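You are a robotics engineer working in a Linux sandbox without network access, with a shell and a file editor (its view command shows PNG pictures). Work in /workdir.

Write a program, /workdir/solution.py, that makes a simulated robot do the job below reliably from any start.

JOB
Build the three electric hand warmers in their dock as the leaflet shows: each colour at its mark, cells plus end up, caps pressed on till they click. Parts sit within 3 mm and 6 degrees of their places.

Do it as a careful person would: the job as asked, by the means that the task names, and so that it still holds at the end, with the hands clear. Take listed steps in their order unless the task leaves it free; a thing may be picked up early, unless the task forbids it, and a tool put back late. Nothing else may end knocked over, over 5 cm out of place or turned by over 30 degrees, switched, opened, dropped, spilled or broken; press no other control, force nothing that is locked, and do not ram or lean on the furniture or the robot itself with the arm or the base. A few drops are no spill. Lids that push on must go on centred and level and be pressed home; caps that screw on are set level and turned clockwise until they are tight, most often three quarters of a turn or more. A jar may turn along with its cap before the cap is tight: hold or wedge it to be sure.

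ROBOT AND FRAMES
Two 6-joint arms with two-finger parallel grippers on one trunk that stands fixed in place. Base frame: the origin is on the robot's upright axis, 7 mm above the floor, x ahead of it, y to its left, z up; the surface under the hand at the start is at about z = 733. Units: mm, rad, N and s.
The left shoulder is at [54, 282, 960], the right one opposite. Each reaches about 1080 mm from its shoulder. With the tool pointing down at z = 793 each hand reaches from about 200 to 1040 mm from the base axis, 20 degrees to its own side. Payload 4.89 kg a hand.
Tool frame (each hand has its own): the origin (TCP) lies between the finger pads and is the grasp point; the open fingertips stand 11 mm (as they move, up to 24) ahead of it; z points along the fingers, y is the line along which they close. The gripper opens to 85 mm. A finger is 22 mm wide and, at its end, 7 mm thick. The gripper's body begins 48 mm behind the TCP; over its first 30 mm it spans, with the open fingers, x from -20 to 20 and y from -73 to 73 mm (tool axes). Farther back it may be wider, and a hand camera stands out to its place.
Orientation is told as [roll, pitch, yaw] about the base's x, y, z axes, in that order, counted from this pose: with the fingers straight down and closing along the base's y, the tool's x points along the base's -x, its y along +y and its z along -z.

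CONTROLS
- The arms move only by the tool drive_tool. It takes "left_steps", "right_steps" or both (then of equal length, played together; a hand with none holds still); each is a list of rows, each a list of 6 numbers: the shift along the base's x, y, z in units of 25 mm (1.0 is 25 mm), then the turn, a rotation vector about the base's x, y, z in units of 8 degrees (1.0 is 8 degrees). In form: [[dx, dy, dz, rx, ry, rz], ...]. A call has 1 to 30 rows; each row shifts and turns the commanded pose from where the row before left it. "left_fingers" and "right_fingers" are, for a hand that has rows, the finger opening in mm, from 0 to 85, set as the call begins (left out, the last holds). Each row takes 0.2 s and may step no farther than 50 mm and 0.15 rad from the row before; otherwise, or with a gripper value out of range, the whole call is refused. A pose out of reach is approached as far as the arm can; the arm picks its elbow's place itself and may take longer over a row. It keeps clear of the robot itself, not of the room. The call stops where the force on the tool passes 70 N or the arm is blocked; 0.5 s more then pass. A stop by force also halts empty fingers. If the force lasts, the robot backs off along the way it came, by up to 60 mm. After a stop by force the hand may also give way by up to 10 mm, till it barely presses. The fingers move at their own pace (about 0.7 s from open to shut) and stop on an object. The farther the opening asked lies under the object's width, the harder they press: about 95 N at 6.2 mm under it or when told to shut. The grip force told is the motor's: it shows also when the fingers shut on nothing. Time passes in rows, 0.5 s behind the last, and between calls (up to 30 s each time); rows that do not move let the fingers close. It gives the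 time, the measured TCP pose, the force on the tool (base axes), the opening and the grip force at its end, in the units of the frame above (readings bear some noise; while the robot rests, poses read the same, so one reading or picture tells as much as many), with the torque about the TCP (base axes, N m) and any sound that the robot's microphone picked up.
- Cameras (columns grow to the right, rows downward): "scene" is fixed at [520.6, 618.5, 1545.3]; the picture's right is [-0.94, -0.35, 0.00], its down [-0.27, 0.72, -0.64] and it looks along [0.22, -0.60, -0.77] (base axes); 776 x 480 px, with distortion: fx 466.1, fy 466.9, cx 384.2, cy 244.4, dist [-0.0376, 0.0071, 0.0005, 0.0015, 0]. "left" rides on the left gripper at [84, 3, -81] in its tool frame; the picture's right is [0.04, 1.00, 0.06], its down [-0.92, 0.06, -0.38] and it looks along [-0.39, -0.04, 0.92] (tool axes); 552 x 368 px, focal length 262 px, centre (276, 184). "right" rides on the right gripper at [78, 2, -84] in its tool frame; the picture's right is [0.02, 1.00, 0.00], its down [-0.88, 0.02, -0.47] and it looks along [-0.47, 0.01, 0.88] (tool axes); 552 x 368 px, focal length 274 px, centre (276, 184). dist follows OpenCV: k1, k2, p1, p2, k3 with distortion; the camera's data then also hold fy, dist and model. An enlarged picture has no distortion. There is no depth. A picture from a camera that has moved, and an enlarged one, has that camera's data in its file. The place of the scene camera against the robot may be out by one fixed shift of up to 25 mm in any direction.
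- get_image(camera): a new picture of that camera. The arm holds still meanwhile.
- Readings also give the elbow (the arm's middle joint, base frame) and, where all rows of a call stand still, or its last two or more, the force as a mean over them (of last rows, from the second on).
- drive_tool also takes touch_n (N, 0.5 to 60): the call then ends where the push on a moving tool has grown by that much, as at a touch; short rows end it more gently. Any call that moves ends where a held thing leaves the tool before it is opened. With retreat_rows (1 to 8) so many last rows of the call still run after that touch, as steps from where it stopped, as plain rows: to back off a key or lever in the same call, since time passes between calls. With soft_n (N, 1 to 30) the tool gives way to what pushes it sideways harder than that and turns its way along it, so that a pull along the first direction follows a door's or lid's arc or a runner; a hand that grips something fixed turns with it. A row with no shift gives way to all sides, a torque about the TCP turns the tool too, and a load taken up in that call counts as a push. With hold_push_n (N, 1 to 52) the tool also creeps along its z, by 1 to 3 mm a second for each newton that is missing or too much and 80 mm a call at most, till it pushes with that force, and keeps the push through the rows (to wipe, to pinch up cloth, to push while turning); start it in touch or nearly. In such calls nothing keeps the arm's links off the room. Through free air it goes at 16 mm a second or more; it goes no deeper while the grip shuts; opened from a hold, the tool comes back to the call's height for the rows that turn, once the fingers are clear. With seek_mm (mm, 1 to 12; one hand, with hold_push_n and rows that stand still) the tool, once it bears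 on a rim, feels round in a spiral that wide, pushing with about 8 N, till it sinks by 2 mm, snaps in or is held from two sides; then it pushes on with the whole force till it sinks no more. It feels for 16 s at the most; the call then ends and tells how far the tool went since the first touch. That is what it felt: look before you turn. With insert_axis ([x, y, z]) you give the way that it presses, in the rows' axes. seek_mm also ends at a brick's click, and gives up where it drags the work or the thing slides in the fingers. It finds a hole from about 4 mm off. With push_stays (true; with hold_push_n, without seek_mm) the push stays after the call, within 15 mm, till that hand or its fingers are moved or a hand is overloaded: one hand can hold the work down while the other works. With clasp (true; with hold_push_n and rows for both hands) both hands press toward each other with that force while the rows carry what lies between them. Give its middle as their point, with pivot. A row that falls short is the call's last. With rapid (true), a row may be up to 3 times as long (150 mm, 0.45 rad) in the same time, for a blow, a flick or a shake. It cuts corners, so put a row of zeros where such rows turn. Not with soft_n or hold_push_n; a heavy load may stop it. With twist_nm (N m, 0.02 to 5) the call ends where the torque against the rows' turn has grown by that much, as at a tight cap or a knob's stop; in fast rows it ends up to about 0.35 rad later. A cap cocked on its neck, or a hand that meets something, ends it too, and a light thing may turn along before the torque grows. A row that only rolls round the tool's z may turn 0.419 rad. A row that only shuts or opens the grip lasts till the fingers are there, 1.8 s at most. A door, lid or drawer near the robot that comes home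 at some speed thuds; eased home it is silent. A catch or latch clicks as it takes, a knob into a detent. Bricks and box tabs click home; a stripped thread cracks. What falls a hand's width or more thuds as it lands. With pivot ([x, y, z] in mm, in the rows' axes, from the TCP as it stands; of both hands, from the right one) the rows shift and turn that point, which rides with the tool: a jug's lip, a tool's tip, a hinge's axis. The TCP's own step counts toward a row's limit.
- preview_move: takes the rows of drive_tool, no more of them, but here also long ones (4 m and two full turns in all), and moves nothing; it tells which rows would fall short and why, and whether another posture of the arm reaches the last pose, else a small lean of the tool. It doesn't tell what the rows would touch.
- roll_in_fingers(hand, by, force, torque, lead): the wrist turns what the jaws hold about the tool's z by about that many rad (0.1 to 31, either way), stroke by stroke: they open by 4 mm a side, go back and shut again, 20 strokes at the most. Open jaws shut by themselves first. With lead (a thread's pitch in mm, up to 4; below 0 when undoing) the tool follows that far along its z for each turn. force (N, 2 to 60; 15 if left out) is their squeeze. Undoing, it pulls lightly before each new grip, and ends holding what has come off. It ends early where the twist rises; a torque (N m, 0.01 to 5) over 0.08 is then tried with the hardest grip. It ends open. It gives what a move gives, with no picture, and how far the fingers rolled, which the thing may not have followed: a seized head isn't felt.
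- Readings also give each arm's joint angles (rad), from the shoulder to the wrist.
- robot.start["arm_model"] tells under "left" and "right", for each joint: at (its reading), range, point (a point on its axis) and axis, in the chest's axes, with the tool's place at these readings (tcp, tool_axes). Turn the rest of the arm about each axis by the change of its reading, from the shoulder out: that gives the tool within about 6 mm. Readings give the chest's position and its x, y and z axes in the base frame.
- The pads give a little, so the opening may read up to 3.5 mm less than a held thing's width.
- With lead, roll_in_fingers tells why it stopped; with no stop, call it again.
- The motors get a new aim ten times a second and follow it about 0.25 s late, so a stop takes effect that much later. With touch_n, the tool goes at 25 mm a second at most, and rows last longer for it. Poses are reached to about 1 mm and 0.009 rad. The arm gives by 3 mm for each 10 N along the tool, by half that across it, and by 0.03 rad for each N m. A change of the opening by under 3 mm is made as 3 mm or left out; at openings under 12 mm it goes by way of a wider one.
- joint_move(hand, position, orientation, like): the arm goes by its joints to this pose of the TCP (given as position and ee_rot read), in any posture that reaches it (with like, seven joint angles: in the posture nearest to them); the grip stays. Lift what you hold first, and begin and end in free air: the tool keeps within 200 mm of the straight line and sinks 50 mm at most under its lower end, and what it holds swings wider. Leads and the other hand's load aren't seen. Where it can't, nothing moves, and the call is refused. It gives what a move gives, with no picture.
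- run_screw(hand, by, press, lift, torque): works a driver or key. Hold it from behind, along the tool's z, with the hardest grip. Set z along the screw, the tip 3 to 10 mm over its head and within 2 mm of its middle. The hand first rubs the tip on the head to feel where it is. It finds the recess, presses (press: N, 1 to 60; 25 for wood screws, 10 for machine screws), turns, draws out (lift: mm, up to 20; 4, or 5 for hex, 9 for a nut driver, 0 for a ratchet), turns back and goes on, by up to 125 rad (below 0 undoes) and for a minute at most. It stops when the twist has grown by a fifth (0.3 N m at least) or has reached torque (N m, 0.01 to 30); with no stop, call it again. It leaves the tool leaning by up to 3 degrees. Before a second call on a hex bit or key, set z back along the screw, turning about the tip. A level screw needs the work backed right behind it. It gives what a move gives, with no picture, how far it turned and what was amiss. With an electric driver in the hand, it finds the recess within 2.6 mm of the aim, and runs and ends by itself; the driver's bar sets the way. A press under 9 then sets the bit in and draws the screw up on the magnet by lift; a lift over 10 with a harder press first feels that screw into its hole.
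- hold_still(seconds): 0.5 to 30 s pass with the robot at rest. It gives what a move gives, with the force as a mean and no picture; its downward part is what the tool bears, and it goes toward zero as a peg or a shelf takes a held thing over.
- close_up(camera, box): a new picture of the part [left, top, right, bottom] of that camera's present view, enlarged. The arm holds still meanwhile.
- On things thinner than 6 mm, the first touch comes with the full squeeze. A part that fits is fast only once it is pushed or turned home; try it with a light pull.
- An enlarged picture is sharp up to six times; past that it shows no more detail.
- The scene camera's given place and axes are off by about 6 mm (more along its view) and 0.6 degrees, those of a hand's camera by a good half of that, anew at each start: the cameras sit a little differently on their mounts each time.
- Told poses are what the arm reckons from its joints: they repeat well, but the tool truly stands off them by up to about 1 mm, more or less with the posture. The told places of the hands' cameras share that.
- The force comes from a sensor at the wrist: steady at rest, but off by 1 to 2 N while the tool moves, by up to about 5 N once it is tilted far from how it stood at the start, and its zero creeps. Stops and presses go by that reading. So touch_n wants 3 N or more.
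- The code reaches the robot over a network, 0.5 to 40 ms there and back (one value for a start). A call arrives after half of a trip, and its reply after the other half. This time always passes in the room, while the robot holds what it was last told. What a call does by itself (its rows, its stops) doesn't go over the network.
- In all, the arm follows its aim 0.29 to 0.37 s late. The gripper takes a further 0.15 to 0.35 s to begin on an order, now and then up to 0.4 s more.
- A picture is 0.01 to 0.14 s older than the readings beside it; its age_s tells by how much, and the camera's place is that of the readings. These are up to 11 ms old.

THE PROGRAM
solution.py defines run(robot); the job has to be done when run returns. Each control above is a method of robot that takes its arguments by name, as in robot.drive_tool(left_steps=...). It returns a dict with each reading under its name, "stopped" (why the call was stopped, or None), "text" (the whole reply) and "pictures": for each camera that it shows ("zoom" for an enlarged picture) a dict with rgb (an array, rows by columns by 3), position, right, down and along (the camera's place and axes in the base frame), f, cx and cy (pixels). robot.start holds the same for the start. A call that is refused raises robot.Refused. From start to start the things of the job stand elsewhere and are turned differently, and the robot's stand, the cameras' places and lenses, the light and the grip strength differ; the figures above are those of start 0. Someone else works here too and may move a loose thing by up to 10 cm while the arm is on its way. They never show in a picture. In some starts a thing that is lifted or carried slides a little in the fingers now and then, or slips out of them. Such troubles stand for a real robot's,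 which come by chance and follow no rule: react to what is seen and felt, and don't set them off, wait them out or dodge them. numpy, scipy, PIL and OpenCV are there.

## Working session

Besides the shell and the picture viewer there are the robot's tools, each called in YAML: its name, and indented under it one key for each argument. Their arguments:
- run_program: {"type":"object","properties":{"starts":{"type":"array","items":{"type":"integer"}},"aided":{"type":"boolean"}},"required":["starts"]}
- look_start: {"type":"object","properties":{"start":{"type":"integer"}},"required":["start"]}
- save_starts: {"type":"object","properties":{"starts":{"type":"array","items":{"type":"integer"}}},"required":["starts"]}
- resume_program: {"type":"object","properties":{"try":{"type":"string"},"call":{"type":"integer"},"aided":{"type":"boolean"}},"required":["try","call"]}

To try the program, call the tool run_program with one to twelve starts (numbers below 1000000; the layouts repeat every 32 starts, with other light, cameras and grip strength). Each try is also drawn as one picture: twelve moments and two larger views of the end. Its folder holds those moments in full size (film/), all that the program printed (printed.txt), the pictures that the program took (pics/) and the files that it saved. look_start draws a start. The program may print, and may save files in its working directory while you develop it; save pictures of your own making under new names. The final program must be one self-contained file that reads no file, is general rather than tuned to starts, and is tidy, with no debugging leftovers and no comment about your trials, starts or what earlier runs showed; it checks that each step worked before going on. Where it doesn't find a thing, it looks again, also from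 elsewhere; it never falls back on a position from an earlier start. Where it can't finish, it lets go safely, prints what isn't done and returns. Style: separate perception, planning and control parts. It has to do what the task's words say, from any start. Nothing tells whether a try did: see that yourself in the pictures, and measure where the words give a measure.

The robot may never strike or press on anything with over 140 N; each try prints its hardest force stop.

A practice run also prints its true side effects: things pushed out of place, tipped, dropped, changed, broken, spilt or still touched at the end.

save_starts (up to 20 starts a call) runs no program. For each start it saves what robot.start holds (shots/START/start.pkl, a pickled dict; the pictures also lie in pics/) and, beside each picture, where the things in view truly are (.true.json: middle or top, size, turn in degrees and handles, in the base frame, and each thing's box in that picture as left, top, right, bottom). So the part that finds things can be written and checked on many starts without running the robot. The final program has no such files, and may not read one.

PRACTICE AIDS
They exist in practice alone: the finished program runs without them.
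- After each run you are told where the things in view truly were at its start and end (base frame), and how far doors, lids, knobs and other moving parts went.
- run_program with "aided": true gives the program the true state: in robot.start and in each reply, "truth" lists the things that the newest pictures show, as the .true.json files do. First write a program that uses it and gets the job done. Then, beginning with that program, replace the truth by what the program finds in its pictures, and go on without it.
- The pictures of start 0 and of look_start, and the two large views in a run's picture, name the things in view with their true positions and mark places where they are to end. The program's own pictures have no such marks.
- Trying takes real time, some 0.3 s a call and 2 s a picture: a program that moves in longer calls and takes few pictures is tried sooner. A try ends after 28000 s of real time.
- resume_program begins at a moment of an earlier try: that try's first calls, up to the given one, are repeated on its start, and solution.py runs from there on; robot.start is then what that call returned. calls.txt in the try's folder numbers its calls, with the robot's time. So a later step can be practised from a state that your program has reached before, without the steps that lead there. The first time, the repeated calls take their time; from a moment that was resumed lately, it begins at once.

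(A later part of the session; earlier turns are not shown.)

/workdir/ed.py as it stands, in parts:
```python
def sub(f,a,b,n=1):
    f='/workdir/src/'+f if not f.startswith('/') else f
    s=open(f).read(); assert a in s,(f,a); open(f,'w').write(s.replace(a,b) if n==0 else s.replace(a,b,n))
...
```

```bash
cd /workdir && wc -l src/*.py && cat src/7_plan.py
```

```text
   232 src/1_models.py
   255 src/2_vision.py
    88 src/3_dock.py
   212 src/4_room.py
   244 src/5_parts.py
   242 src/6_bench.py
   467 src/7_plan.py
   119 src/8_control.py
   349 src/9_job.py
  2208 total


# ======================================================================================
# Planning: what the arms reach and what they must keep clear of
# ======================================================================================

SHOULDER = np.array([60.0, 420.0, 960.0])  # where the left arm's first two axes meet
UPPER_ARM, FOREARM, WRIST_OFFSET, WRIST_LINK, HAND_LENGTH = 425.0, 392.0, 134.0, 100.0, 242.0
ARM_RADIUS = 60.0
MOST_STRETCH = 806.0
MOST_ROLL = 155.0
MOST_LEAN = 52.0


def parking_pose(side):
    """Out of the other arm's way, with the camera on the middle of the table."""
    return shift(470, 480 * SIDES[side], 1080) @ turn(z=-50 * SIDES[side]) @ turn(y=-40) @ FINGERS_DOWN


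class Posture:
    """How an arm stands for each of an array of tool poses."""

    def __init__(self, side, tools):
        self.side, self.tools = side, tools
        shoulder = SHOULDER * [1, SIDES[side], 1]
        across, axis = tools[:, :3, 0], tools[:, :3, 2]
        wrist = tools[:, :3, 3] - HAND_LENGTH * axis
        x, y, _ = (wrist - shoulder).T
        bearing = np.arctan2(y, x) + SIDES[side] * np.arcsin((WRIST_OFFSET / np.hypot(x, y)).clip(0, 1))
        self.ahead = np.c_[np.cos(bearing), np.sin(bearing), 0 * bearing]
        link = unit(np.cross(axis, np.cross(UP, self.ahead)))
        knee = wrist - WRIST_LINK * link
        out, up = ((knee - shoulder) * self.ahead).sum(1), knee[:, 2] - shoulder[2]
        self.bearing = np.degrees(bearing)
        self.stretch = np.hypot(out, up)
        self.roll = np.degrees(np.arctan2((np.cross(axis, link) * across).sum(1), -(link * across).sum(1)))
        self.lean = np.degrees(np.arccos(-axis[:, 2].clip(-1, 1)))

        cosine = (UPPER_ARM ** 2 + self.stretch ** 2 - FOREARM ** 2) / (2 * UPPER_ARM * self.stretch)
        rise = (np.arctan2(up, out) + np.arccos(cosine.clip(-1, 1)))[:, None]
        elbow = shoulder + UPPER_ARM * (np.cos(rise) * self.ahead + np.sin(rise) * UP)
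        cuff = shoulder + out[:, None] * self.ahead + up[:, None] * UP
        forearm = [cuff + share * (elbow - cuff) for share in np.linspace(0, 1, 7)]
        self.spine = np.stack([wrist + 45 * axis, wrist, (wrist + knee) / 2, knee, (knee + cuff) / 2, *forearm], 1)

    def strain(self):
        """A cost for each pose: infinite where the arm cannot go, or would come near the other one."""
        parked = parking_pose(self.side)[:2, 3] * [1, -1]
        apart = np.linalg.norm(np.hstack([self.spine, self.tools[:, None, :3, 3]])[..., :2] - parked, axis=2).min(1)
        possible = (self.stretch < MOST_STRETCH) & (np.abs(self.roll) < MOST_ROLL) & (self.lean < MOST_LEAN)
        cost = (self.lean / 25) ** 2 + 0.4 * (self.roll / MOST_ROLL) ** 2 + ramp(self.stretch, 780, MOST_STRETCH)
        return np.where(possible & (apart > 220), cost, np.inf)


def within_reach(side, tools):
    """The poses, each drawn toward the shoulder as far as it takes to reach it."""
    tools = np.array(tools)
    for _ in range(6):
        posture = Posture(side, tools)
        tools[:, :3, 3] -= posture.ahead * (posture.stretch - MOST_STRETCH).clip(0)[:, None]
    return tools


def box_surface(low, high, gap):
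    axes = [np.linspace(a, b, int(np.ceil((b - a) / gap)) + 1) for a, b in zip(low, high)]
    points = np.stack(np.meshgrid(*axes), -1).reshape(-1, 3)
    return points[((points == low) | (points == high)).any(1)]


@functools.lru_cache
def hand_points(opening):
    """Points all over the hand and its camera in the tool frame, with some room to spare behind the fingers."""
    fittings = [((30, -24, -125), (104, 24, -74)), ((-62, -24, -125), (-30, 24, -78))]
    clouds = []
    for low, high in gripper_boxes(opening) + fittings:
        spare = 0 if high[2] > -40 else 5
        clouds.append(box_surface(np.subtract(low, spare), np.add(high, spare), 14 if spare else 5.5))
    return np.vstack(clouds)


def carried(tools, points):
    """Points of the tool frame, for each of an array of tool poses."""
    tools = tools.astype(np.float32)
    return points.astype(np.float32) @ tools[:, :3, :3].transpose(0, 2, 1) + tools[:, None, :3, 3]


class Terrain:
    """The bench as a relief: what is above it can also be reached straight from above.

    It is made lower by `give` where a part can only be had by feeling for it.
    """

    # Room kept beside and under the hand, and what it costs to have less.
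    MARGINS = ((10, 2.5, 0.5), (4, 2.5, 1.5), (2, 2.0, 4.0), (0, 1.5, np.inf))

    def __init__(self, bench, but=None, give=0.0):
        self.grid = Grid(*WORKSPACE, 2)
        self.awkward = bench.awkward
        self.widened = {0: bench.relief(self.grid, bench.outlines(but)) - give}

    def intrusion(self, points, margin):
        """How deep each set of points dips into the relief when that is widened by the margin."""
        if margin not in self.widened:
            rounds = int(np.ceil(margin / 10))
            brush = disc(margin / rounds / self.grid.step)
            self.widened[margin] = cv2.dilate(self.widened[0], brush, iterations=rounds)
        return (self.widened[margin][self.grid.cells(points)] - points[..., 2]).max(-1)

    def crowding(self, tools, opening):
        """A cost for each tool pose: the closer the hand comes to things, the higher."""
        points = carried(tools, hand_points(round(opening)))
        cost, close = np.zeros(len(tools)), np.arange(len(tools))
        for beside, under, price in self.MARGINS:
            close = close[self.intrusion(points[close], beside) > -under]
            cost[close] = price
        return cost

    def costs(self, tools, opening, rise=80):
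        """For each arm, what it costs to come down to each of the tool poses."""
        costs = {}
        for side in SIDES:
            posture = Posture(side, tools)
            cost = np.maximum(posture.strain(), Posture(side, shift(z=rise) @ tools).strain())
            costs[side] = np.where(self.intrusion(posture.spine, ARM_RADIUS) > -ARM_RADIUS, np.inf, cost)
        wanted = np.isfinite(np.minimum(*costs.values())) & (np.abs(tools[:, 2, 1]) < 0.5)
        crowding = np.full(len(tools), np.inf)
        crowding[wanted] = self.crowding(tools[wanted], opening)
        for pose in self.awkward:
            crowding += 5 * (np.abs((tools - pose) / [0.35, 0.35, 0.35, 20]).max((1, 2)) < 1)
        return {side: cost + crowding for side, cost in costs.items()}

    def path(self, side, start, goal, opening, load):
        """Tool poses that lead up from the start, over everything on the way, and down to the goal.

        A load is carried no higher than it has to be.
        """
        ends = np.array([np.r_[pose[:3, 3], swing_and_yaw(side, pose)] for pose in (start, goal)])
        change = ends[1] - ends[0]
        count = int(max(np.linalg.norm(change[:3]) / 40, np.linalg.norm(change[3:]) / 7)) + 2
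        tools = [shift(*row[:3]) @ turn(*row[3:5]) @ turn(z=row[5]) @ FINGERS_DOWN for row in np.linspace(*ends, count)]
        points = hand_points(round(opening))
        if load:
            points = np.vstack([points, apply(load.pose, box_surface(load.shape.low, load.shape.high, 10))])
            tools = [shift(z=ends[:, 2].min() - tool[2, 3]) @ tool for tool in tools[:-1]] + tools[-1:]
        for _ in range(3):
            tools = within_reach(side, tools)
            lift = np.maximum(self.intrusion(carried(tools, points), 20) + 15,
                              self.intrusion(Posture(side, tools).spine, ARM_RADIUS + 10) + ARM_RADIUS)
            needed = np.maximum(ndimage.maximum_filter1d(tools[:, 2, 3] + lift, 3), tools[:, 2, 3])
            tools[:, 2, 3] = np.minimum(np.maximum.accumulate(needed), np.maximum.accumulate(needed[::-1])[::-1])
        above = [shift(z=np.clip(near[2, 3] - pose[2, 3], 0, 60)) @ pose
                 for pose, near in ((start, tools[0]), (goal, tools[-1]))]
        return [above[0], *tools, above[1], goal]


def swing_and_yaw(side, tool):
    """A tool orientation as a swing about x and y after a yaw, counted the way that the wrist can turn."""
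    swing = unit(np.cross(-UP, tool[:3, 2])) * angle_between(-UP, tool[:3, 2])
    bearing = Posture(side, tool[None]).bearing[0]
    return swing[0], swing[1], bearing + wrapped(heading(-(turn(*-swing) @ tool)[:3, 0]) - bearing)


# ======================================================================================
# Planning: grasps, moves and places to look from
# ======================================================================================

FINGER_GAP = 6.5  # by so much the open fingers are wider than the part
# The flats that the pads may take, one for each solid of a kind: half the length along x and y, lower and upper end.
FLATS = {"core": [(18, 7.5, 2, 14.2), (19, 8.5, 16, 63.7)], "shell": [(18, 7.5, 0, 44)], "cap": [(18, 7.5, 0, 32)],
         "cell": [(0, 0, 1.4, 62.3)], "bridge": [(19, 8.5, 0, 9.9)]}
# A cell is let go this far above its seat at most, so that the fingers can hold it lower down.
SLACK = {"cell": 8.0}
# The ways in, as six-vectors from where a part meets its mate.  A shell fits its core closely, so it
# leans to hook one corner over that of the core, is drawn up against it, and only then set straight.
STRAIGHT_IN = ((0, 0, 9, 0, 0, 0), (0, 0, -4, 0, 0, 0))
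CORNER_FIRST = ((2.5, 2.5, 10, -7, 4, 0), (2.5, 2.5, 1.5, -7, 4, 0), (-1.2, -1, 0.5, -7, 4, 0),
                (-1.2, -1, -4, -3, 2, 0), (0, 0, -9, 0, 0, 0))


class Grasps:
    """The ways to take one kind of part, as tool poses in its frame.

    The array `tools` is indexed by grip and by the turns about the part's axis that leave it
    the same; `widths` and `costs` are indexed by grip.
    """

    def __init__(self, kind, shape, scale):
        self.spins = np.array([turn(z=angle) for angle in range(0, 360, 15 if kind == "cell" else 180)])
        grips = [grip for points, (*halves, low, high) in zip(shape.solids, np.multiply(FLATS[kind], scale))
                 for axis in range(1 if kind == "cell" else 2)
                 for grip in self.grips(shape, 90 * axis, np.ptp(points[:, 1 - axis]), halves[axis], low, high)]
        if kind == "cell":
            length = shape.size[2]
            ends = self.spins @ shift(*shape.middle) @ turn(x=90) @ shift(z=6 - fingertip(length))
            grips += [(ends @ shift(x) @ turn(z=roll), length, 4.0 + abs(x) / 10)
                      for x in (0, -5, 5, -9, 9) for roll in (0, 180)]
        self.tools, self.widths, self.costs = (np.array(column) for column in zip(*grips))

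    def grips(self, shape, quarter, width, half, low, high):
        """The tool poses, width and cost of each grip on one pair of flats."""
        flat = np.array([(x, 0, z) for x in np.linspace(-half, half, 9) for z in np.arange(low + 0.25, high, 0.5)])
        boxes = [box_surface(points.min(0), points.max(0), 4) for points in shape.solids]
        surface = apply(turn(z=-quarter), np.vstack(boxes))
        for x, z, lead, tilt in self.pinches(half, low, high):
            tool = shift(x, 0, z) @ turn(y=tilt) @ FINGERS_DOWN @ shift(z=lead - fingertip(width))
            off_centre = 0 if x == 0 else 0.5 + 1.5 * (abs(x) > half - 2)
            cost = self.looseness(flat, tool, width) + off_centre + 0.3 * (quarter != 0)
            if np.isfinite(cost) and self.fits(surface, tool, width):
                yield self.spins @ turn(z=quarter) @ tool, width, cost

    @staticmethod
    def pinches(half, low, high):
        """Points (x, z) of a flat, how far the fingertips reach past them, and the fingers' tilt from its axis."""
        depths = ((1, 0), (3, 1), (4, 3), (6, 5), (9, 0), (9, 7), (13, 2), (13, 11))
        depths = [(down, lead) for down, lead in depths if down < high - low - 2]
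        pinches = [(x, high - down, lead, tilt) for x in ((0, -9, 9) if half > 12 else (0,)) for down, lead in depths
                   for tilt in (0, 8, 16, 24, 32, 40, 45, 50)]
        pinches += [(max(half - 1, 5), high - down, lead, tilt) for down, lead in depths[1::2]
                    for tilt in range(-32, 33, 16)]
        pinches += [(0, low + down, lead, tilt) for down, lead in depths for tilt in (135, 155, 180)]
        pinches += [(max(half - 4, 0), z, lead, tilt) for z in np.arange(high - 4, low + 3, -9) for lead in (2, 6)
                    for tilt in (45, 68, 90, 112, 135)]
        pinches += [(0, z, lead, 90) for z in (low - 5, low, high, high + 5) for lead in (2, 6) if half == 0]
        return dict.fromkeys(pinches + [(-x, z, lead, wrapped(-tilt)) for x, z, lead, tilt in pinches])

    @staticmethod
    def looseness(flat, tool, width):
        """A cost that grows as less of the flat lies under the pad."""
        x, _, z = apply(inverse(tool), flat).T
        touched = flat[(np.abs(x) < PAD_WIDTH / 2) & (z < fingertip(width)) & (z > fingertip(width) - PAD_LENGTH)]
        if not len(touched):
            return np.inf
        depth = 0.5 * len(touched) / min(9, 9 * PAD_WIDTH / (np.ptp(flat[:, 0]) + 1e-6))
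        return 15 / depth if depth > 3 else np.inf

    @staticmethod
    def fits(surface, tool, width):
        """Whether the part's surface keeps clear of the palm, and of the pads where it is wider than the flat."""
        x, y, z = apply(inverse(tool), surface).T
        at_palm = (np.abs(x) < 24) & (z < fingertip(width) - 48)
        at_pads = (np.abs(x) < PAD_WIDTH / 2 + 1) & (z < fingertip(width) + 1) & (np.abs(y) > width / 2 + 1)
        return not (at_palm | at_pads).any()

    def costs_at(self, terrain, pose):
        """For each arm, the cost of each grip and turn on a part in this pose."""
        costs = {side: np.zeros(self.tools.shape[:2]) for side in SIDES}
        for width in np.unique(self.widths):
            chosen = self.widths == width
            for side, cost in terrain.costs((pose @ self.tools[chosen]).reshape(-1, 4, 4), width + FINGER_GAP).items():
                costs[side][chosen] = cost.reshape(-1, len(self.spins))
        return costs

    def best(self, taking, leaving):
        """The cheapest way to serve both ends: its cost, arm, width, and the grasp at each end."""
        totals = {side: taking[side] + (leaving[side].min(1) + self.costs)[:, None] for side in SIDES}
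        side = min(SIDES, key=lambda side: totals[side].min())
        grip, spin = np.unravel_index(totals[side].argmin(), totals[side].shape)
        release = self.tools[grip, leaving[side][grip].argmin()]
        return totals[side].min(), side, self.widths[grip], self.tools[grip, spin], release

    def righting(self, tipped):
        """Costs that leave only those grips with which a tipped part can be turned a quarter toward upright."""
        angles = np.degrees(np.arccos(-self.tools[:, :, 2, 2].clip(-1, 1)))
        return dict.fromkeys(SIDES, np.where(np.abs(angles - (90 * tipped - 45)) < 6, 15.0 * tipped, np.inf))


@dataclass
class Move:
    """Taking a part and bringing it to a seat, or else to a spot on the table where it can be taken better.

    `grasp` and `release` are the tool's poses in the frames of the part and of its goal.
    """
    cost: float
    side: str
    width: float
    grasp: np.ndarray
    release: np.ndarray
    part: Part
    seat: Seat = None
    spot: np.ndarray = None

    @property
    def spin(self):
        """The turn about its own axis with which the part arrives at its goal."""
        return self.release @ inverse(self.grasp)


@dataclass
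class Drag:
    """Sliding a part by `pull` under the shut fingertips, which are set on it in the pose `tool`."""
    part: Part
    pull: np.ndarray
    side: str
    tool: np.ndarray


class Planner:
    DETOUR = 3.0  # the cost of setting a part down on the way

    def __init__(self, bench, cameras):
        self.bench, self.cameras = bench, cameras
        self.grasps = {kind: Grasps(kind, shape, bench.scale) for kind, shape in bench.shapes.items()}

    def release_pose(self, seat):
        return shift(z=SLACK.get(seat.kind, 0.0)) @ self.bench.part_at(seat).pose

    def next_plan(self, kind):
        """The best Move or Drag toward filling the open seats of this kind, or None.

        First the dock is cleared.  Where no grasp has room to spare, a part is dragged into the open
        or else felt for; the other way round with cells, which roll.
        """
        choices = [[part] for part in self.bench.strays()] + [[part for part in self.bench.loose if part.kind == kind]]
        tight = [functools.partial(self.best_move, give=give) for give in (2.0, 4.0)]
        ways = [self.best_move] + ([*tight, self.best_drag] if kind == "cell" else [self.best_drag, *tight])
        return next(filter(None, (way(parts) for way in ways for parts in choices if parts)), None)

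    def best_move(self, parts, give=0.0):
        """The best move for one of some parts of one kind, or None."""
        kind = parts[0].kind
        grasps, seats = self.grasps[kind], self.bench.open_seats(kind)
        terrain = Terrain(self.bench, but=parts[0] if len(parts) == 1 else None)
        taking = [grasps.costs_at(Terrain(self.bench, part, give), part.pose) for part in parts]
        leaving = [grasps.costs_at(terrain, self.release_pose(seat)) for seat in seats]
        moves = [[Move(*grasps.best(take, leave), part, seat) for seat, leave in zip(seats, leaving)]
                 for part, take in zip(parts, taking)]
        table = [[min(move.cost, 50) + 1000 * (not move.seat.takes(move.part)) for move in row] for row in moves]
        for row, column in sorted(zip(*linear_sum_assignment(table)), key=lambda pair: table[pair[0]][pair[1]]):
            options = [moves[row][column]] if kind == self.bench.step() else []
            if not options or options[0].cost > 2.5 * self.DETOUR:
                options += self.detours(parts[row], taking[row], leaving[column])
            move = min(options, key=lambda move: move.cost, default=None)
            if move and np.isfinite(move.cost):
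                return move
        return None

    def detours(self, part, taking, leaving):
        """Moves that set the part down on the table, no more tipped than it is, costed all the way to its seat."""
        grasps, terrain = self.grasps[part.kind], Terrain(self.bench, but=part)
        for there in self.spots(part):
            if there.tipped <= part.tipped:
                costs = grasps.costs_at(terrain, there.pose)
                move = Move(*grasps.best(taking, costs), part, spot=there.pose)
                onward = grasps.righting(there.tipped) if there.tipped else leaving
                move.cost += self.DETOUR + grasps.best(costs, onward)[0]
                yield move

    def spots(self, part):
        """The part in all the poses in which it could rest on free places of the table."""
        for place, rest in itertools.product(self.free_places(part), rests_of(part.kind)):
            for yaw in range(0, 1 if part.kind == "cell" and rest != "broad side" else RESTS[rest][1], 45):
                yield replace(part, pose=shift(*place, self.bench.table) @ turn(z=yaw) @ resting(part.shape, rest))

    def free_places(self, part, count=3):
        """Roomy places on the bare table, near the part and the dock."""
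        grid = self.bench.grid
        free = self.bench.bare & (self.bench.relief(grid, self.bench.outlines(but=part)) < self.bench.table + 1)
        room = ndimage.distance_transform_edt(free) * grid.step
        places, room = grid.places(*np.nonzero(room > 50)), room[room > 50]
        wanted = (self.bench.dock[:2, 3] + part.middle[:2]) / 2 * [0, 0.6] + [640, 0]
        worth = np.minimum(room, 100) - 0.25 * np.linalg.norm(places - wanted, axis=1)
        for _ in range(count):
            if len(places):
                best = places[worth.argmax()]
                yield best
                apart = np.linalg.norm(places - best, axis=1) > 110
                places, worth = places[apart], worth[apart]

    def laying_aside(self, side, part, tool, width):
        """The tool pose that lays the held part on a free place of the table, upright if it can be."""
        spots = list(self.spots(part))
        tools = np.array([there.pose @ inverse(part.pose) @ tool for there in spots])
        costs = Terrain(self.bench).costs(tools, width + FINGER_GAP)[side]
        return tools[(costs + [10 * there.tipped for there in spots]).argmin()]

    def way_in(self, side, kind, meeting, grasp, opening):
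        """The tool poses that lead a part into its mate, leaning to the side that suits the arm best."""
        steps = np.array(CORNER_FIRST if kind == "shell" else STRAIGHT_IN)
        ways = np.array([[meeting @ nudge(step) @ grasp for step in steps * [x, y, 1, y, x, 1]]
                         for x, y in itertools.product((1, -1), repeat=2)])
        costs = Terrain(self.bench).costs(ways[:, 1], opening, rise=10)[side].clip(0, 100)
        return ways[(costs + Posture(side, ways[:, 1]).stretch / 100).argmin()]

    def viewing(self, point, direction):
        """The arm and tool pose from which a camera sees the point from about that direction."""
        turns = [turn(z=yaw) @ turn(y=tilt) @ FINGERS_DOWN for yaw in range(0, 360, 15) for tilt in range(-40, 31, 10)]
        terrain, options = Terrain(self.bench), []
        for (side, camera), distance in itertools.product(self.cameras.items(), (230, 310)):
            tools = shift(*point) @ np.array(turns) @ shift(*-apply(camera.mount, [0, -0.15 * distance, distance]))
            askew = 1 - unit((tools @ camera.mount)[:, :3, 3] - point) @ unit(direction)
            costs = terrain.costs(shift(z=-20) @ tools, FULL_OPENING, rise=20)[side] + 40 * askew
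            options.append((costs.min(), side, tools[costs.argmin()]))
        return min(options, key=lambda option: option[0])[1:]

    def pressing(self, point, opening, yaws, pull=0 * UP):
        """The arm and tool pose that put the fingertips' lower edge on the point, free for a pull; or None."""
        tools = np.array([shift(*point) @ turn(z=yaw) @ turn(y=tilt) @ FINGERS_DOWN
                          for yaw in yaws for tilt in range(-36, 37, 6)])
        corners = carried(tools, pad_shape(opening).corners)
        lowest = corners[..., 2] < corners[..., 2].min(1, keepdims=True) + 0.01
        tools[:, :3, 3] += point - (corners * lowest[..., None]).sum(1) / lowest.sum(1, keepdims=True)
        terrain = Terrain(self.bench)
        stages = [terrain.costs(shift(*share * pull + 4 * UP) @ tools, opening, rise=30) for share in (0, 0.5, 1)]
        costs = {side: sum(stage[side] for stage in stages) for side in SIDES}
        side = min(SIDES, key=lambda side: costs[side].min())
        return (side, tools[costs[side].argmin()]) if np.isfinite(costs[side].min()) else None

    def pulls(self, part):
        """Level shifts that let the part be taken or give it more room, the best first; cells go only lengthwise."""
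        terrain = Terrain(self.bench, but=part)
        free = terrain.widened[0] < part.corners[:, 2].min() + 3.5
        room = (ndimage.distance_transform_edt(free) - ndimage.distance_transform_edt(~free)) * terrain.grid.step
        elbow_room = ndimage.distance_transform_edt(terrain.widened[0] < self.bench.table + 70) * terrain.grid.step
        outline = apply(part.pose, box_surface(part.shape.low, part.shape.high, 6))

        def gain(pull):
            cells = terrain.grid.cells(outline + np.linspace(0, 1, 6)[:, None, None] * pull)
            gaps = room[cells].clip(None, 40)
            if gaps.min() < min(gaps[0].min(), 0) - 2.5:
                return 0.0
            ease = gaps.min(1) + gaps.mean(1) + 0.5 * elbow_room[cells].clip(None, 120).mean(1)
            costs = self.grasps[part.kind].costs_at(terrain, shift(*pull) @ part.pose)
            holds = sum((cost < 8).sum() for cost in costs.values())
            return ease[1:].mean() - ease[0] - 0.1 * pull[0] + 3 * min(holds, 10)

        angles = heading(part.pose[:3, 2]) + np.arange(0, 360, 180 if part.kind == "cell" else 20)
        pulls = np.array([apply(turn(z=angle), [length, 0, 0]) for angle in angles for length in (45, 20)])
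        gains = np.array([gain(pull) for pull in pulls])
        return pulls[np.argsort(-gains)[:min((gains > 2).sum(), 8)]]

    def best_drag(self, parts):
        """The best drag for one of the parts, if it is low enough not to topple; or None."""
        for part in parts:
            if part.merit > 0.6 and np.ptp(part.corners[:, 2]) < 40:
                length = part.pose[:3, part.shape.size.argmax()] * part.shape.size.max()
                for share, pull in itertools.product((0, 0.35, -0.35), self.pulls(part)):
                    point = np.r_[(part.middle + share * length)[:2], part.corners[:, 2].max()]
                    reach = self.pressing(point, 0.0, range(0, 360, 15), pull)
                    if reach:
                        return Drag(part, pull, *reach)
        return None


LOOKING_HEIGHT = WORK_LEVEL + 280


def survey_poses(side, trays, repeat):
    """Where one arm looks from to cover its half of the workplace, which the trays mark out.

    Each repeat looks from other places.
    """
    right, *_, left = sorted((tray.mean(0) for tray in trays), key=lambda middle: middle[1])
    aside = 35 * np.sin([2 * repeat, repeat])
    frame = shift(*(right + left) / 2 + aside, LOOKING_HEIGHT) @ turn(z=heading(left - right) - 90)
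    stations = [(-340, 130, 0), (-340, 340, 0), (-340, 540, 0), (-230, 420, 0), (-230, 250, 0), (-230, 80, 0),
                (-90, 80, 0), (-90, 250, 0), (-90, 420, 0), (50, 420, 0), (50, 250, 0), (50, 80, 0),
                (50, 150, -130), (50, 290, -130), (20, 400, -110)]
    return within_reach(side, [frame @ shift(x, y * SIDES[side]) @ turn(z=yaw * SIDES[side]) @ FINGERS_DOWN
                               for x, y, yaw in stations])


def inspection_poses(place):
    """The arm that is nearer to a place, and three poses from which it sees the place from different sides."""
    side = "left" if place[1] > 0 else "right"
    frame = shift(*place[:2], LOOKING_HEIGHT) @ turn(z=heading(place - SHOULDER * [1, SIDES[side], 1]))
    return side, within_reach(side, [frame @ shift(x, y) @ turn(-y / 10, tilt) @ FINGERS_DOWN
                                     for x, y, tilt in ((-60, 110, -12), (70, 0, -6), (-60, -110, -12))])
```

```bash
cd /workdir && cat src/9_job.py; cat tmp/t68.py
```

```text
# ======================================================================================
# The job
# ======================================================================================

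class Job:
    MOST_SETBACKS = 7  # for one part
    MOST_MOVES = 6  # for one part
    MOST_PRESS, MOST_CAP_PRESS = 53.0, 62.0
    MOST_PROUD = 1.8  # a part that stands higher is pressed
    TOLERANCE = 2.8
    TRIES = ((0, 0), (0, 0), (0, 1.3), (0, -1.3), (1.3, 0), (-1.3, 0))  # sideways offsets

    def __init__(self, robot):
        self.robot = robot
        self.arms = {side: Arm(robot, side) for side in SIDES}
        self.bench = self.planner = None

    # ---- getting about ----

    def travel(self, arm, goal, fingers=None):
        """Brings the arm to a pose in free air, with the other arm out of the way."""
        for other in self.arms.values():
            if other is not arm:
                self.park(other)
        self.cross(arm, goal, fingers)

    def park(self, arm):
        if arm.distance_to(parking_pose(arm.side)) > 10:
            self.cross(arm, parking_pose(arm.side), FULL_OPENING)

    def cross(self, arm, goal, fingers=None):
        poses = [goal]
        if self.bench:
            poses = Terrain(self.bench).path(arm.side, arm.aim, goal, max(arm.opening, fingers or 0), arm.load)
        arm.go(poses, 25.0 if arm.load else 48.0, fingers)

    # ---- looking ----

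    def locate_trays(self):
        picture = self.robot.get_image(camera="scene")["pictures"]["scene"]
        views = [View(picture, Camera(picture, np.eye(4)))]
        for x, y in ((560, 280), (680, 120), (680, 440)):
            for side, arm in self.arms.items():
                self.travel(arm, shift(x, y * SIDES[side], 1120) @ turn(y=-10) @ FINGERS_DOWN)
                views.append(arm.look())
            trays = find_trays(views, WORK_LEVEL + TRAY_RIM)
            if len(trays) >= 2:
                return trays
        raise Setback("the trays are not to be seen")

    def survey(self, repeat):
        """Looks the whole workplace over, starting with both arms parked, and brings the bench up to date."""
        far_views = [arm.look() for arm in self.arms.values()]
        trays = self.bench.trays if self.bench else self.locate_trays()
        overview = []
        for side, arm in reversed(self.arms.items()):
            for pose in survey_poses(side, trays, repeat):
                self.travel(arm, pose, FULL_OPENING)
                overview.append(arm.look())
        if self.bench:
            self.bench.review(overview)
        else:
            self.locate_fixtures(overview)
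        self.bench.loose, views = [], overview
        for find in (self.bench.resting_candidates, self.bench.askew_candidates):
            candidates = find(overview)
            views = views + self.inspect(self.bench.shortlist(candidates, 0.36, spare=1))
            self.bench.take_stock(self.bench.loose + candidates, views)
        self.bench.map_obstacles(overview + far_views)

    def locate_fixtures(self, overview):
        found = find_dock(overview)
        if found is None:
            raise Setback("the dock is not to be seen")
        bench = Bench(overview, *calibrate(overview, *found))
        if len(bench.trays) < 2:
            raise Setback("the trays are not to be seen")
        self.bench, self.planner = bench, Planner(bench, {side: arm.camera for side, arm in self.arms.items()})

    def inspect(self, parts):
        """Enlarged views of all the parts, each from several sides, and of both ends of those that lie."""
        places, views = np.array(sorted((part.middle for part in parts), key=lambda place: -place[1])), []
        while len(places):
            group = np.linalg.norm(places - places[0], axis=1) < 300
            side, poses = inspection_poses((places[group].min(0) + places[group].max(0)) / 2)
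            for pose in poses:
                self.travel(self.arms[side], pose, FULL_OPENING)
                left = places[group]
                while len(left):
                    near = np.linalg.norm(left - left[0], axis=1) < 75
                    views.append(self.arms[side].look_at((left[near].min(0) + left[near].max(0)) / 2, 75))
                    left = left[~near]
            places = places[~group]
        return views + [self.look_from(end * part.pose[:3, 2] + UP, part.middle)
                        for part in parts if part.tipped == 1 for end in (TOP, BOTTOM)]

    def face(self, direction, point):
        """Brings an arm to where it sees the point from about that direction; tells which arm."""
        side, tool = self.planner.viewing(point, direction)
        self.travel(self.arms[side], tool, FULL_OPENING)
        return self.arms[side]

    def look_from(self, direction, point):
        return self.face(direction, point).look_at(point, 50)

    def watch(self, arm, point):
        """Exact views of a point over the dock, by the arm that is there and by the parked one."""
        other = next(other for other in self.arms.values() if other is not arm)
        return self.bench.registered([arm.look_at(point, 60), other.look_at(point, 60)], arm.boxes(load=True))

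    # ---- taking and placing ----

    def take(self, arm, move):
        """Looks at the part from close above, and takes hold of it."""
        part, tool = move.part, move.part.pose @ move.grasp
        tips = apply(tool, pad_shape(move.width).corners)[:, 2].min()
        rise = part.corners[:, 2].max() - tips
        way = unit(UP - tool[:3, 1] * tool[2, 1])
        self.travel(arm, shift(*way * (rise + 25)) @ tool, move.width + FINGER_GAP)
        view = arm.look_at(part.middle, 48)
        seen = refit(part, [view], [1.5, 1.5, 0.7, 0.3, 0.3, 3], self.bench.blockers(but=part))
        if seen.merit < 0.5 or np.linalg.norm(seen.middle - part.middle) > 5:
            raise Setback(f"the {part} is no longer where it was", tool)
        tool = seen.pose @ move.grasp
        arm.go([shift(*way * (rise + 6)) @ tool], pace=12.0)
        arm.feel_to(tool, 6)
        if arm.distance_to(tool) > 3.2:
            raise Setback(f"the fingers met something on their way to the {part}", tool)
        pinch = [0, 0, fingertip(move.width)]
        x, _, z = apply(inverse(arm.pose) @ tool, pinch) - pinch
        arm.set_fingers(move.width - arm.SQUEEZE)
        if not arm.holding or abs(arm.opening - move.width) > 3.5:
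            arm.set_fingers(max(arm.opening, move.width) + FINGER_GAP)
            raise Setback(f"the fingers did not get the {part}", tool)
        self.bench.loose.remove(part)
        arm.load = replace(part, pose=shift(x, 0, z) @ inverse(move.grasp))

    def check_hold(self, arm, views):
        """Measures how the part sits between the fingers, where it may have slid down or swung."""
        held = arm.carried()
        pinch = shift(*apply(arm.pose, [0, 0, fingertip(arm.opening) - 6])) @ turn(z=heading(arm.pose[:3, 1]) - 90)
        blockers = arm.boxes() + self.bench.blockers() + self.bench.obstacle_boxes()
        slid, swung = (refit(held, views, freedom, blockers, frame=pinch, reaches=(16, 8, 4, 2, 1))
                       for freedom in ([0.7, 0.7, 6, 0.3, 0.6, 0.3], [4, 0.7, 6, 0.3, 10, 0.3]))
        seen = swung if swung.merit > slid.merit + 0.08 else slid
        if seen.merit < 0.45:
            raise Setback(f"the {held} does not sit in the fingers as it should")
        if wrong_way_up(seen, views, blockers):
            arm.load = arm.load.end_for_end()
            raise Setback(f"the {held} is the wrong way up")
        arm.load.pose = inverse(arm.pose) @ seen.pose

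    def set_down(self, arm, spot):
        """Puts the part on the table, and sees that it stays there."""
        self.travel(arm, shift(z=25) @ spot @ inverse(arm.load.pose))
        self.check_hold(arm, [arm.look_at(arm.carried().middle, 50)])
        tool = spot @ inverse(arm.load.pose)
        arm.go([shift(z=8) @ tool], pace=10.0)
        arm.feel_to(shift(z=-1) @ tool, 4)
        part = replace(arm.load, pose=spot)
        arm.let_go()
        self.find_again(arm, [part])

    def draw_out(self, arm, part, pull, tool):
        """Slides a part into the open under the shut fingertips."""
        self.travel(arm, shift(z=25) @ tool, 0.0)
        arm.go([shift(z=7) @ tool], pace=10.0)
        if not arm.follow([shift(z=-10) @ tool], pace=1.5, touch_n=4):
            arm.follow([shift(*pull) @ arm.aim], pace=3.0, hold_push_n=4, insert_axis=[0, 0, -1])
            arm.aim = arm.pose
        arm.rise(35, pace=8.0)
        self.bench.loose.remove(part)
        self.find_again(arm, [replace(part, pose=shift(*share * pull) @ part.pose) for share in np.linspace(1, 0, 7)])

    def find_again(self, arm, guesses):
        """Sees where a part lies that the arm has just left."""
        place = guesses[0].middle
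        views = [arm.look_at(place, 48)]
        views.append(self.look_from(np.cross(UP, unit(views[0].eye - place)) + UP, place))
        part = max((judged(refit(guess, views), views) for guess in guesses), key=lambda fit: fit.merit)
        if part.merit < 0.5:
            raise Setback(f"the {part} is not where it was put")
        self.bench.loose.append(part)

    def insert(self, arm, seat, spin):
        """Lines the part up with its seat by sight and lowers it in by feel."""
        bench, entry = self.bench, ENTRY[seat.kind] * self.bench.scale
        home = bench.aim_for(seat, "core")
        planned = home @ spin @ inverse(arm.load.pose)
        self.travel(arm, shift(z=entry + 18) @ planned)
        for x, y in self.TRIES:
            views = self.watch(arm, apply(home, [0, 0, entry + 10]))
            self.check_hold(arm, views)
            if seat.kind == "cap":
                self.check_bridge(*bench.fellows(seat, "bridge"), arm, views)
            grasp = spin @ inverse(arm.load.pose)
            if angle_between((home @ grasp)[:3, 2], planned[:3, 2]) > 15:
                break
            meeting = bench.aim_for(seat, MATES[seat.kind]) @ shift(x, y, entry)
            above, *way = self.planner.way_in(arm.side, seat.kind, meeting, grasp, arm.opening)
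            arm.go([above], pace=10.0)
            snaps = arm.snaps
            if arm.follow(way, pace=2.5, touch_n=7):
                self.lower(arm, home, grasp)
            height = arm.carried().pose[2, 3] - home[2, 3]
            if height < entry - min(entry / 2, 14):
                arm.let_go()
                seat.filled, seat.clicked = True, arm.snaps > snaps
                return
            arm.rise(entry + 18 - height, pace=10.0)
        raise Setback(f"the {arm.load} does not go into its place", planned)

    def lower(self, arm, home, grasp):
        """Lowers an entered part as far as the hand has room; where it catches, it is eased to each side in turn."""
        room = -Terrain(self.bench).intrusion(apply(home @ grasp, hand_points(round(arm.opening + FINGER_GAP))), 0)
        mouth = home[2, 3] + ENTRY[arm.load.kind] * self.bench.scale
        for x, y in self.TRIES:
            tool = home @ shift(x, y, max(-1.0, 1.0 - room)) @ grasp
            arrived = arm.follow([shift(z=arm.aim[2, 3] - tool[2, 3]) @ tool, tool], pace=2.5, touch_n=7)
            if arrived or not home[2, 3] + 3.4 < arm.carried().pose[2, 3] < mouth - 8:
                return
            arm.rise(3)

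    def check_bridge(self, seat, arm, views):
        """Sees that a bridge, which lies loose on its cells, is still in place before it is covered."""
        seat.done = False
        if self.check_seat(seat, arm, views) > self.TOLERANCE:
            raise Setback(f"the {seat} has lifted")
        seat.done = True

    def check_seat(self, seat, arm, views=None):
        """Sees that the part is in its seat, with the arm over it; tells how proud it stands."""
        bench, part = self.bench, self.bench.part_at(seat)
        views = views or self.watch(arm, part.top - 15 * UP)
        blockers = arm.boxes(load=True) + bench.seat_blockers(seat)
        seen = max((refit(replace(part, pose=shift(z=z) @ part.pose), views, [0.7, 0.7, 2, 1, 1, 1], blockers)
                    for z in np.arange(0, ENTRY[seat.kind], 7)), key=lambda fit: fit.merit)
        if seen.merit < 0.55 or not bench.entered(seen, seat) or wrong_way_up(seen, views, blockers):
            seat.filled = False
            raise Setback(f"the {seat} is not in its place")
        seat.offset = seen.top - part.top
        return seat.offset[2]

    def press(self, seat):
        """Presses on the part's top until it snaps or the force is at its limit; tells which arm did."""
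        part = self.bench.part_at(seat)
        force = self.MOST_CAP_PRESS if seat.kind == "cap" else self.MOST_PRESS
        opening = {"shell": part.shape.size[1] - 4, "cap": 12.0}.get(seat.kind, 0.0)
        yaws = heading(part.pose[:3, 0]) + np.arange(0, 360, 180 if seat.kind == "shell" else 15)
        plan = self.planner.pressing(part.top, opening, yaws)
        if plan is None:
            raise Setback(f"the {seat} cannot be reached from above")
        arm, tool = self.arms[plan[0]], plan[1]
        self.travel(arm, shift(z=seat.offset[2] + 20) @ tool, opening)
        arm.go([shift(z=seat.offset[2] + 8) @ tool], pace=10.0)
        snaps, unloaded = arm.snaps, arm.force[2]
        arm.feel_to(shift(z=-3) @ tool, 5)
        for _ in range(30):
            push = arm.force[2] - unloaded
            enough = arm.snaps > snaps or push > force - 3 or arm.pose[2, 3] < tool[2, 3] - 4
            if enough or not arm.rise(-np.clip((force - push) / 4, 1, 3.5), pace=1.5):
                break
        arm.rise(push / 2 + 25, pace=12.0)
        seat.clicked |= arm.snaps > snaps
        return arm

    def finish(self, seat, arm):
        """Sees that the part is home, pressing it where it is not; a cap is pressed until it clicks."""
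        proud = self.check_seat(seat, arm)
        for _ in range(2):
            if proud > self.MOST_PROUD or (seat.kind == "cap" and not seat.clicked):
                proud = self.check_seat(seat, self.press(seat))
        if proud > self.TOLERANCE:
            raise Setback(f"the {seat} does not go home")
        if seat.kind == "cap" and not seat.clicked:
            print(f"The {seat} is pressed fully down, but no click was heard.")
        seat.done = True

    def advance(self):
        """Does the next thing toward the step whose turn it is."""
        kind = self.bench.step()
        for seat in self.bench.seats:
            if seat.filled and not seat.done:
                return self.finish(seat, self.face(UP, self.bench.part_at(seat).top))
        plan = self.planner.next_plan(kind)
        if plan is None:
            raise Setback(f"no {kind} is to be found where it can be taken")
        arm = self.arms[plan.side]
        if isinstance(plan, Drag):
            return self.draw_out(arm, plan.part, plan.pull, plan.tool)
        self.take(arm, plan)
        if plan.seat is None:
            return self.set_down(arm, plan.spot @ plan.spin)
        self.insert(arm, plan.seat, plan.spin)
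        return self.finish(plan.seat, arm)

    # ---- the whole ----

    def withdraw(self):
        """Lifts the hands clear, puts down what is still held and parks the arms."""
        for arm in self.arms.values():
            if arm.pose[2, 3] < WORK_LEVEL + 200:
                arm.rise(70)
            if arm.load:
                tool = self.planner.laying_aside(arm.side, arm.carried(), arm.pose, arm.opening)
                self.travel(arm, shift(z=40) @ tool)
                arm.feel_to(shift(z=-10) @ tool, 4)
                arm.let_go()
                arm.rise(50)
            self.park(arm)

    def undone(self):
        return [str(seat) for seat in self.bench.seats if not seat.done] if self.bench else ["everything"]

    def progress(self):
        return len(self.bench.seated()) if self.bench else 0

    def build(self):
        """Works through the steps; after each setback it looks the workplace over anew."""
        setbacks = collections.Counter()
        while setbacks[self.progress()] <= self.MOST_SETBACKS + 1:
            try:
                self.withdraw()
                if not self.undone() or setbacks[self.progress()] >= self.MOST_SETBACKS:
                    return
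                self.survey(sum(setbacks.values()))
                if len(self.bench.loose) + self.progress() < len(self.bench.seats) and setbacks[self.progress()] < 3:
                    raise Setback("not all parts are to be seen")
                moves = collections.Counter()
                while self.undone():
                    moves[self.progress()] += 1
                    if moves[self.progress()] > self.MOST_MOVES:
                        raise Setback(f"no {self.bench.step()} gets any nearer to its place")
                    self.advance()
            except (Setback, self.robot.Refused, ValueError, cv2.error) as setback:
                print(f"Setback: {setback}.")
                setbacks[self.progress()] += 1
                if self.bench and getattr(setback, "tool", None) is not None:
                    self.bench.awkward.append(setback.tool)
                if self.bench and isinstance(setback, Bump):
                    self.bench.bumps.append(setback.outline)


def run(robot):
    job = Job(robot)
    job.build()
    print("Not done: " + ", ".join(job.undone()) + "." if job.undone() else "All three warmers are built.")
from dbg import *
name='027_start162'
R=load_rec(name); pickle.dump(R[:930],open(f'runs/{name}/rec.pkl','wb')) if len(R)>930 else None; del R
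r=Run(name); S=stocks(name); ims=[]
for i in [k for k,s in enumerate(S) if s[0] in (832,923)]:
    b=restock(r,name,i); pl=Planner(b,{k:a.camera for k,a in r.arms.items()})
    for _ in range(5):
        t=time.time(); m=pl.next_plan('cap')
        g=Grid((800,50),(1150,500),1); h=b.relief(g,b.outlines()); ims.append(cv2.applyColorMap((np.sqrt((h-b.table).clip(0)/270).clip(0,1)*255).astype(np.uint8),cv2.COLORMAP_TURBO)[::-1,::-1].copy())
        if isinstance(m,Drag): print('drag',ps(m.part),m.pull,time.time()-t); m.part.pose=shift(*m.pull)@m.part.pose
        else: print(m and (m.cost,m.side,ps(m.part)),time.time()-t); break
montage(ims,'tmp/m.png',4,360,280)
```

```bash
cd /workdir && cat > tmp/e70.py <<'E'
from ed import *
sub('7_plan.py','for length in (45, 20)])','for length in (70, 45, 20)])')
sub('9_job.py','for share in np.linspace(1, 0, 7)])','for share in np.linspace(1, 0, 9)])')
E
./py tmp/e70.py; python3 build.py dev.py; time ./py tmp/t68.py; awk 'length>120 {print FILENAME":"FNR": "$0}' src/*.py
```

```text
027_start162 5 resting_candidates 5 short 1 -> 1 of 1 3.4s | odd: ['pink capB m0.63 [1002.   209.8  750.2] y89 t89'] | spare: []
027_start162 5 askew_candidates 1 short 0 -> 1 of 1 7.3s | odd: ['pink capB m0.64 [1002.   209.8  750.3] y89 t89'] | spare: []
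drag pink capB m0.64 [1002.   209.8  750.3] y89 t89 [ 0.26 70.    0.  ] 2.3771941661834717
drag pink capB m0.64 [1002.2  279.8  750.3] y89 t89 [-45.2  -53.45   0.  ] 2.1189637184143066
(np.float64(26.105627239650246), 'left', 'pink capB m0.64 [957.  226.3 750.3] y89 t89') 1.7041678428649902
027_start162 6 resting_candidates 5 short 1 -> 1 of 1 3.3s | odd: ['pink capB m0.81 [1020.1  264.5  750.1] y89 t91'] | spare: []
drag pink capB m0.81 [1020.1  264.5  750.1] y89 t91 [-60.87 -34.56   0.  ] 2.1410653591156006
(np.float64(26.206503804904152), 'left', 'pink capB m0.81 [959.2 229.9 750.1] y89 t91') 1.7655305862426758
real	0m40.475s
user	0m43.882s
sys	0m1.287s
```

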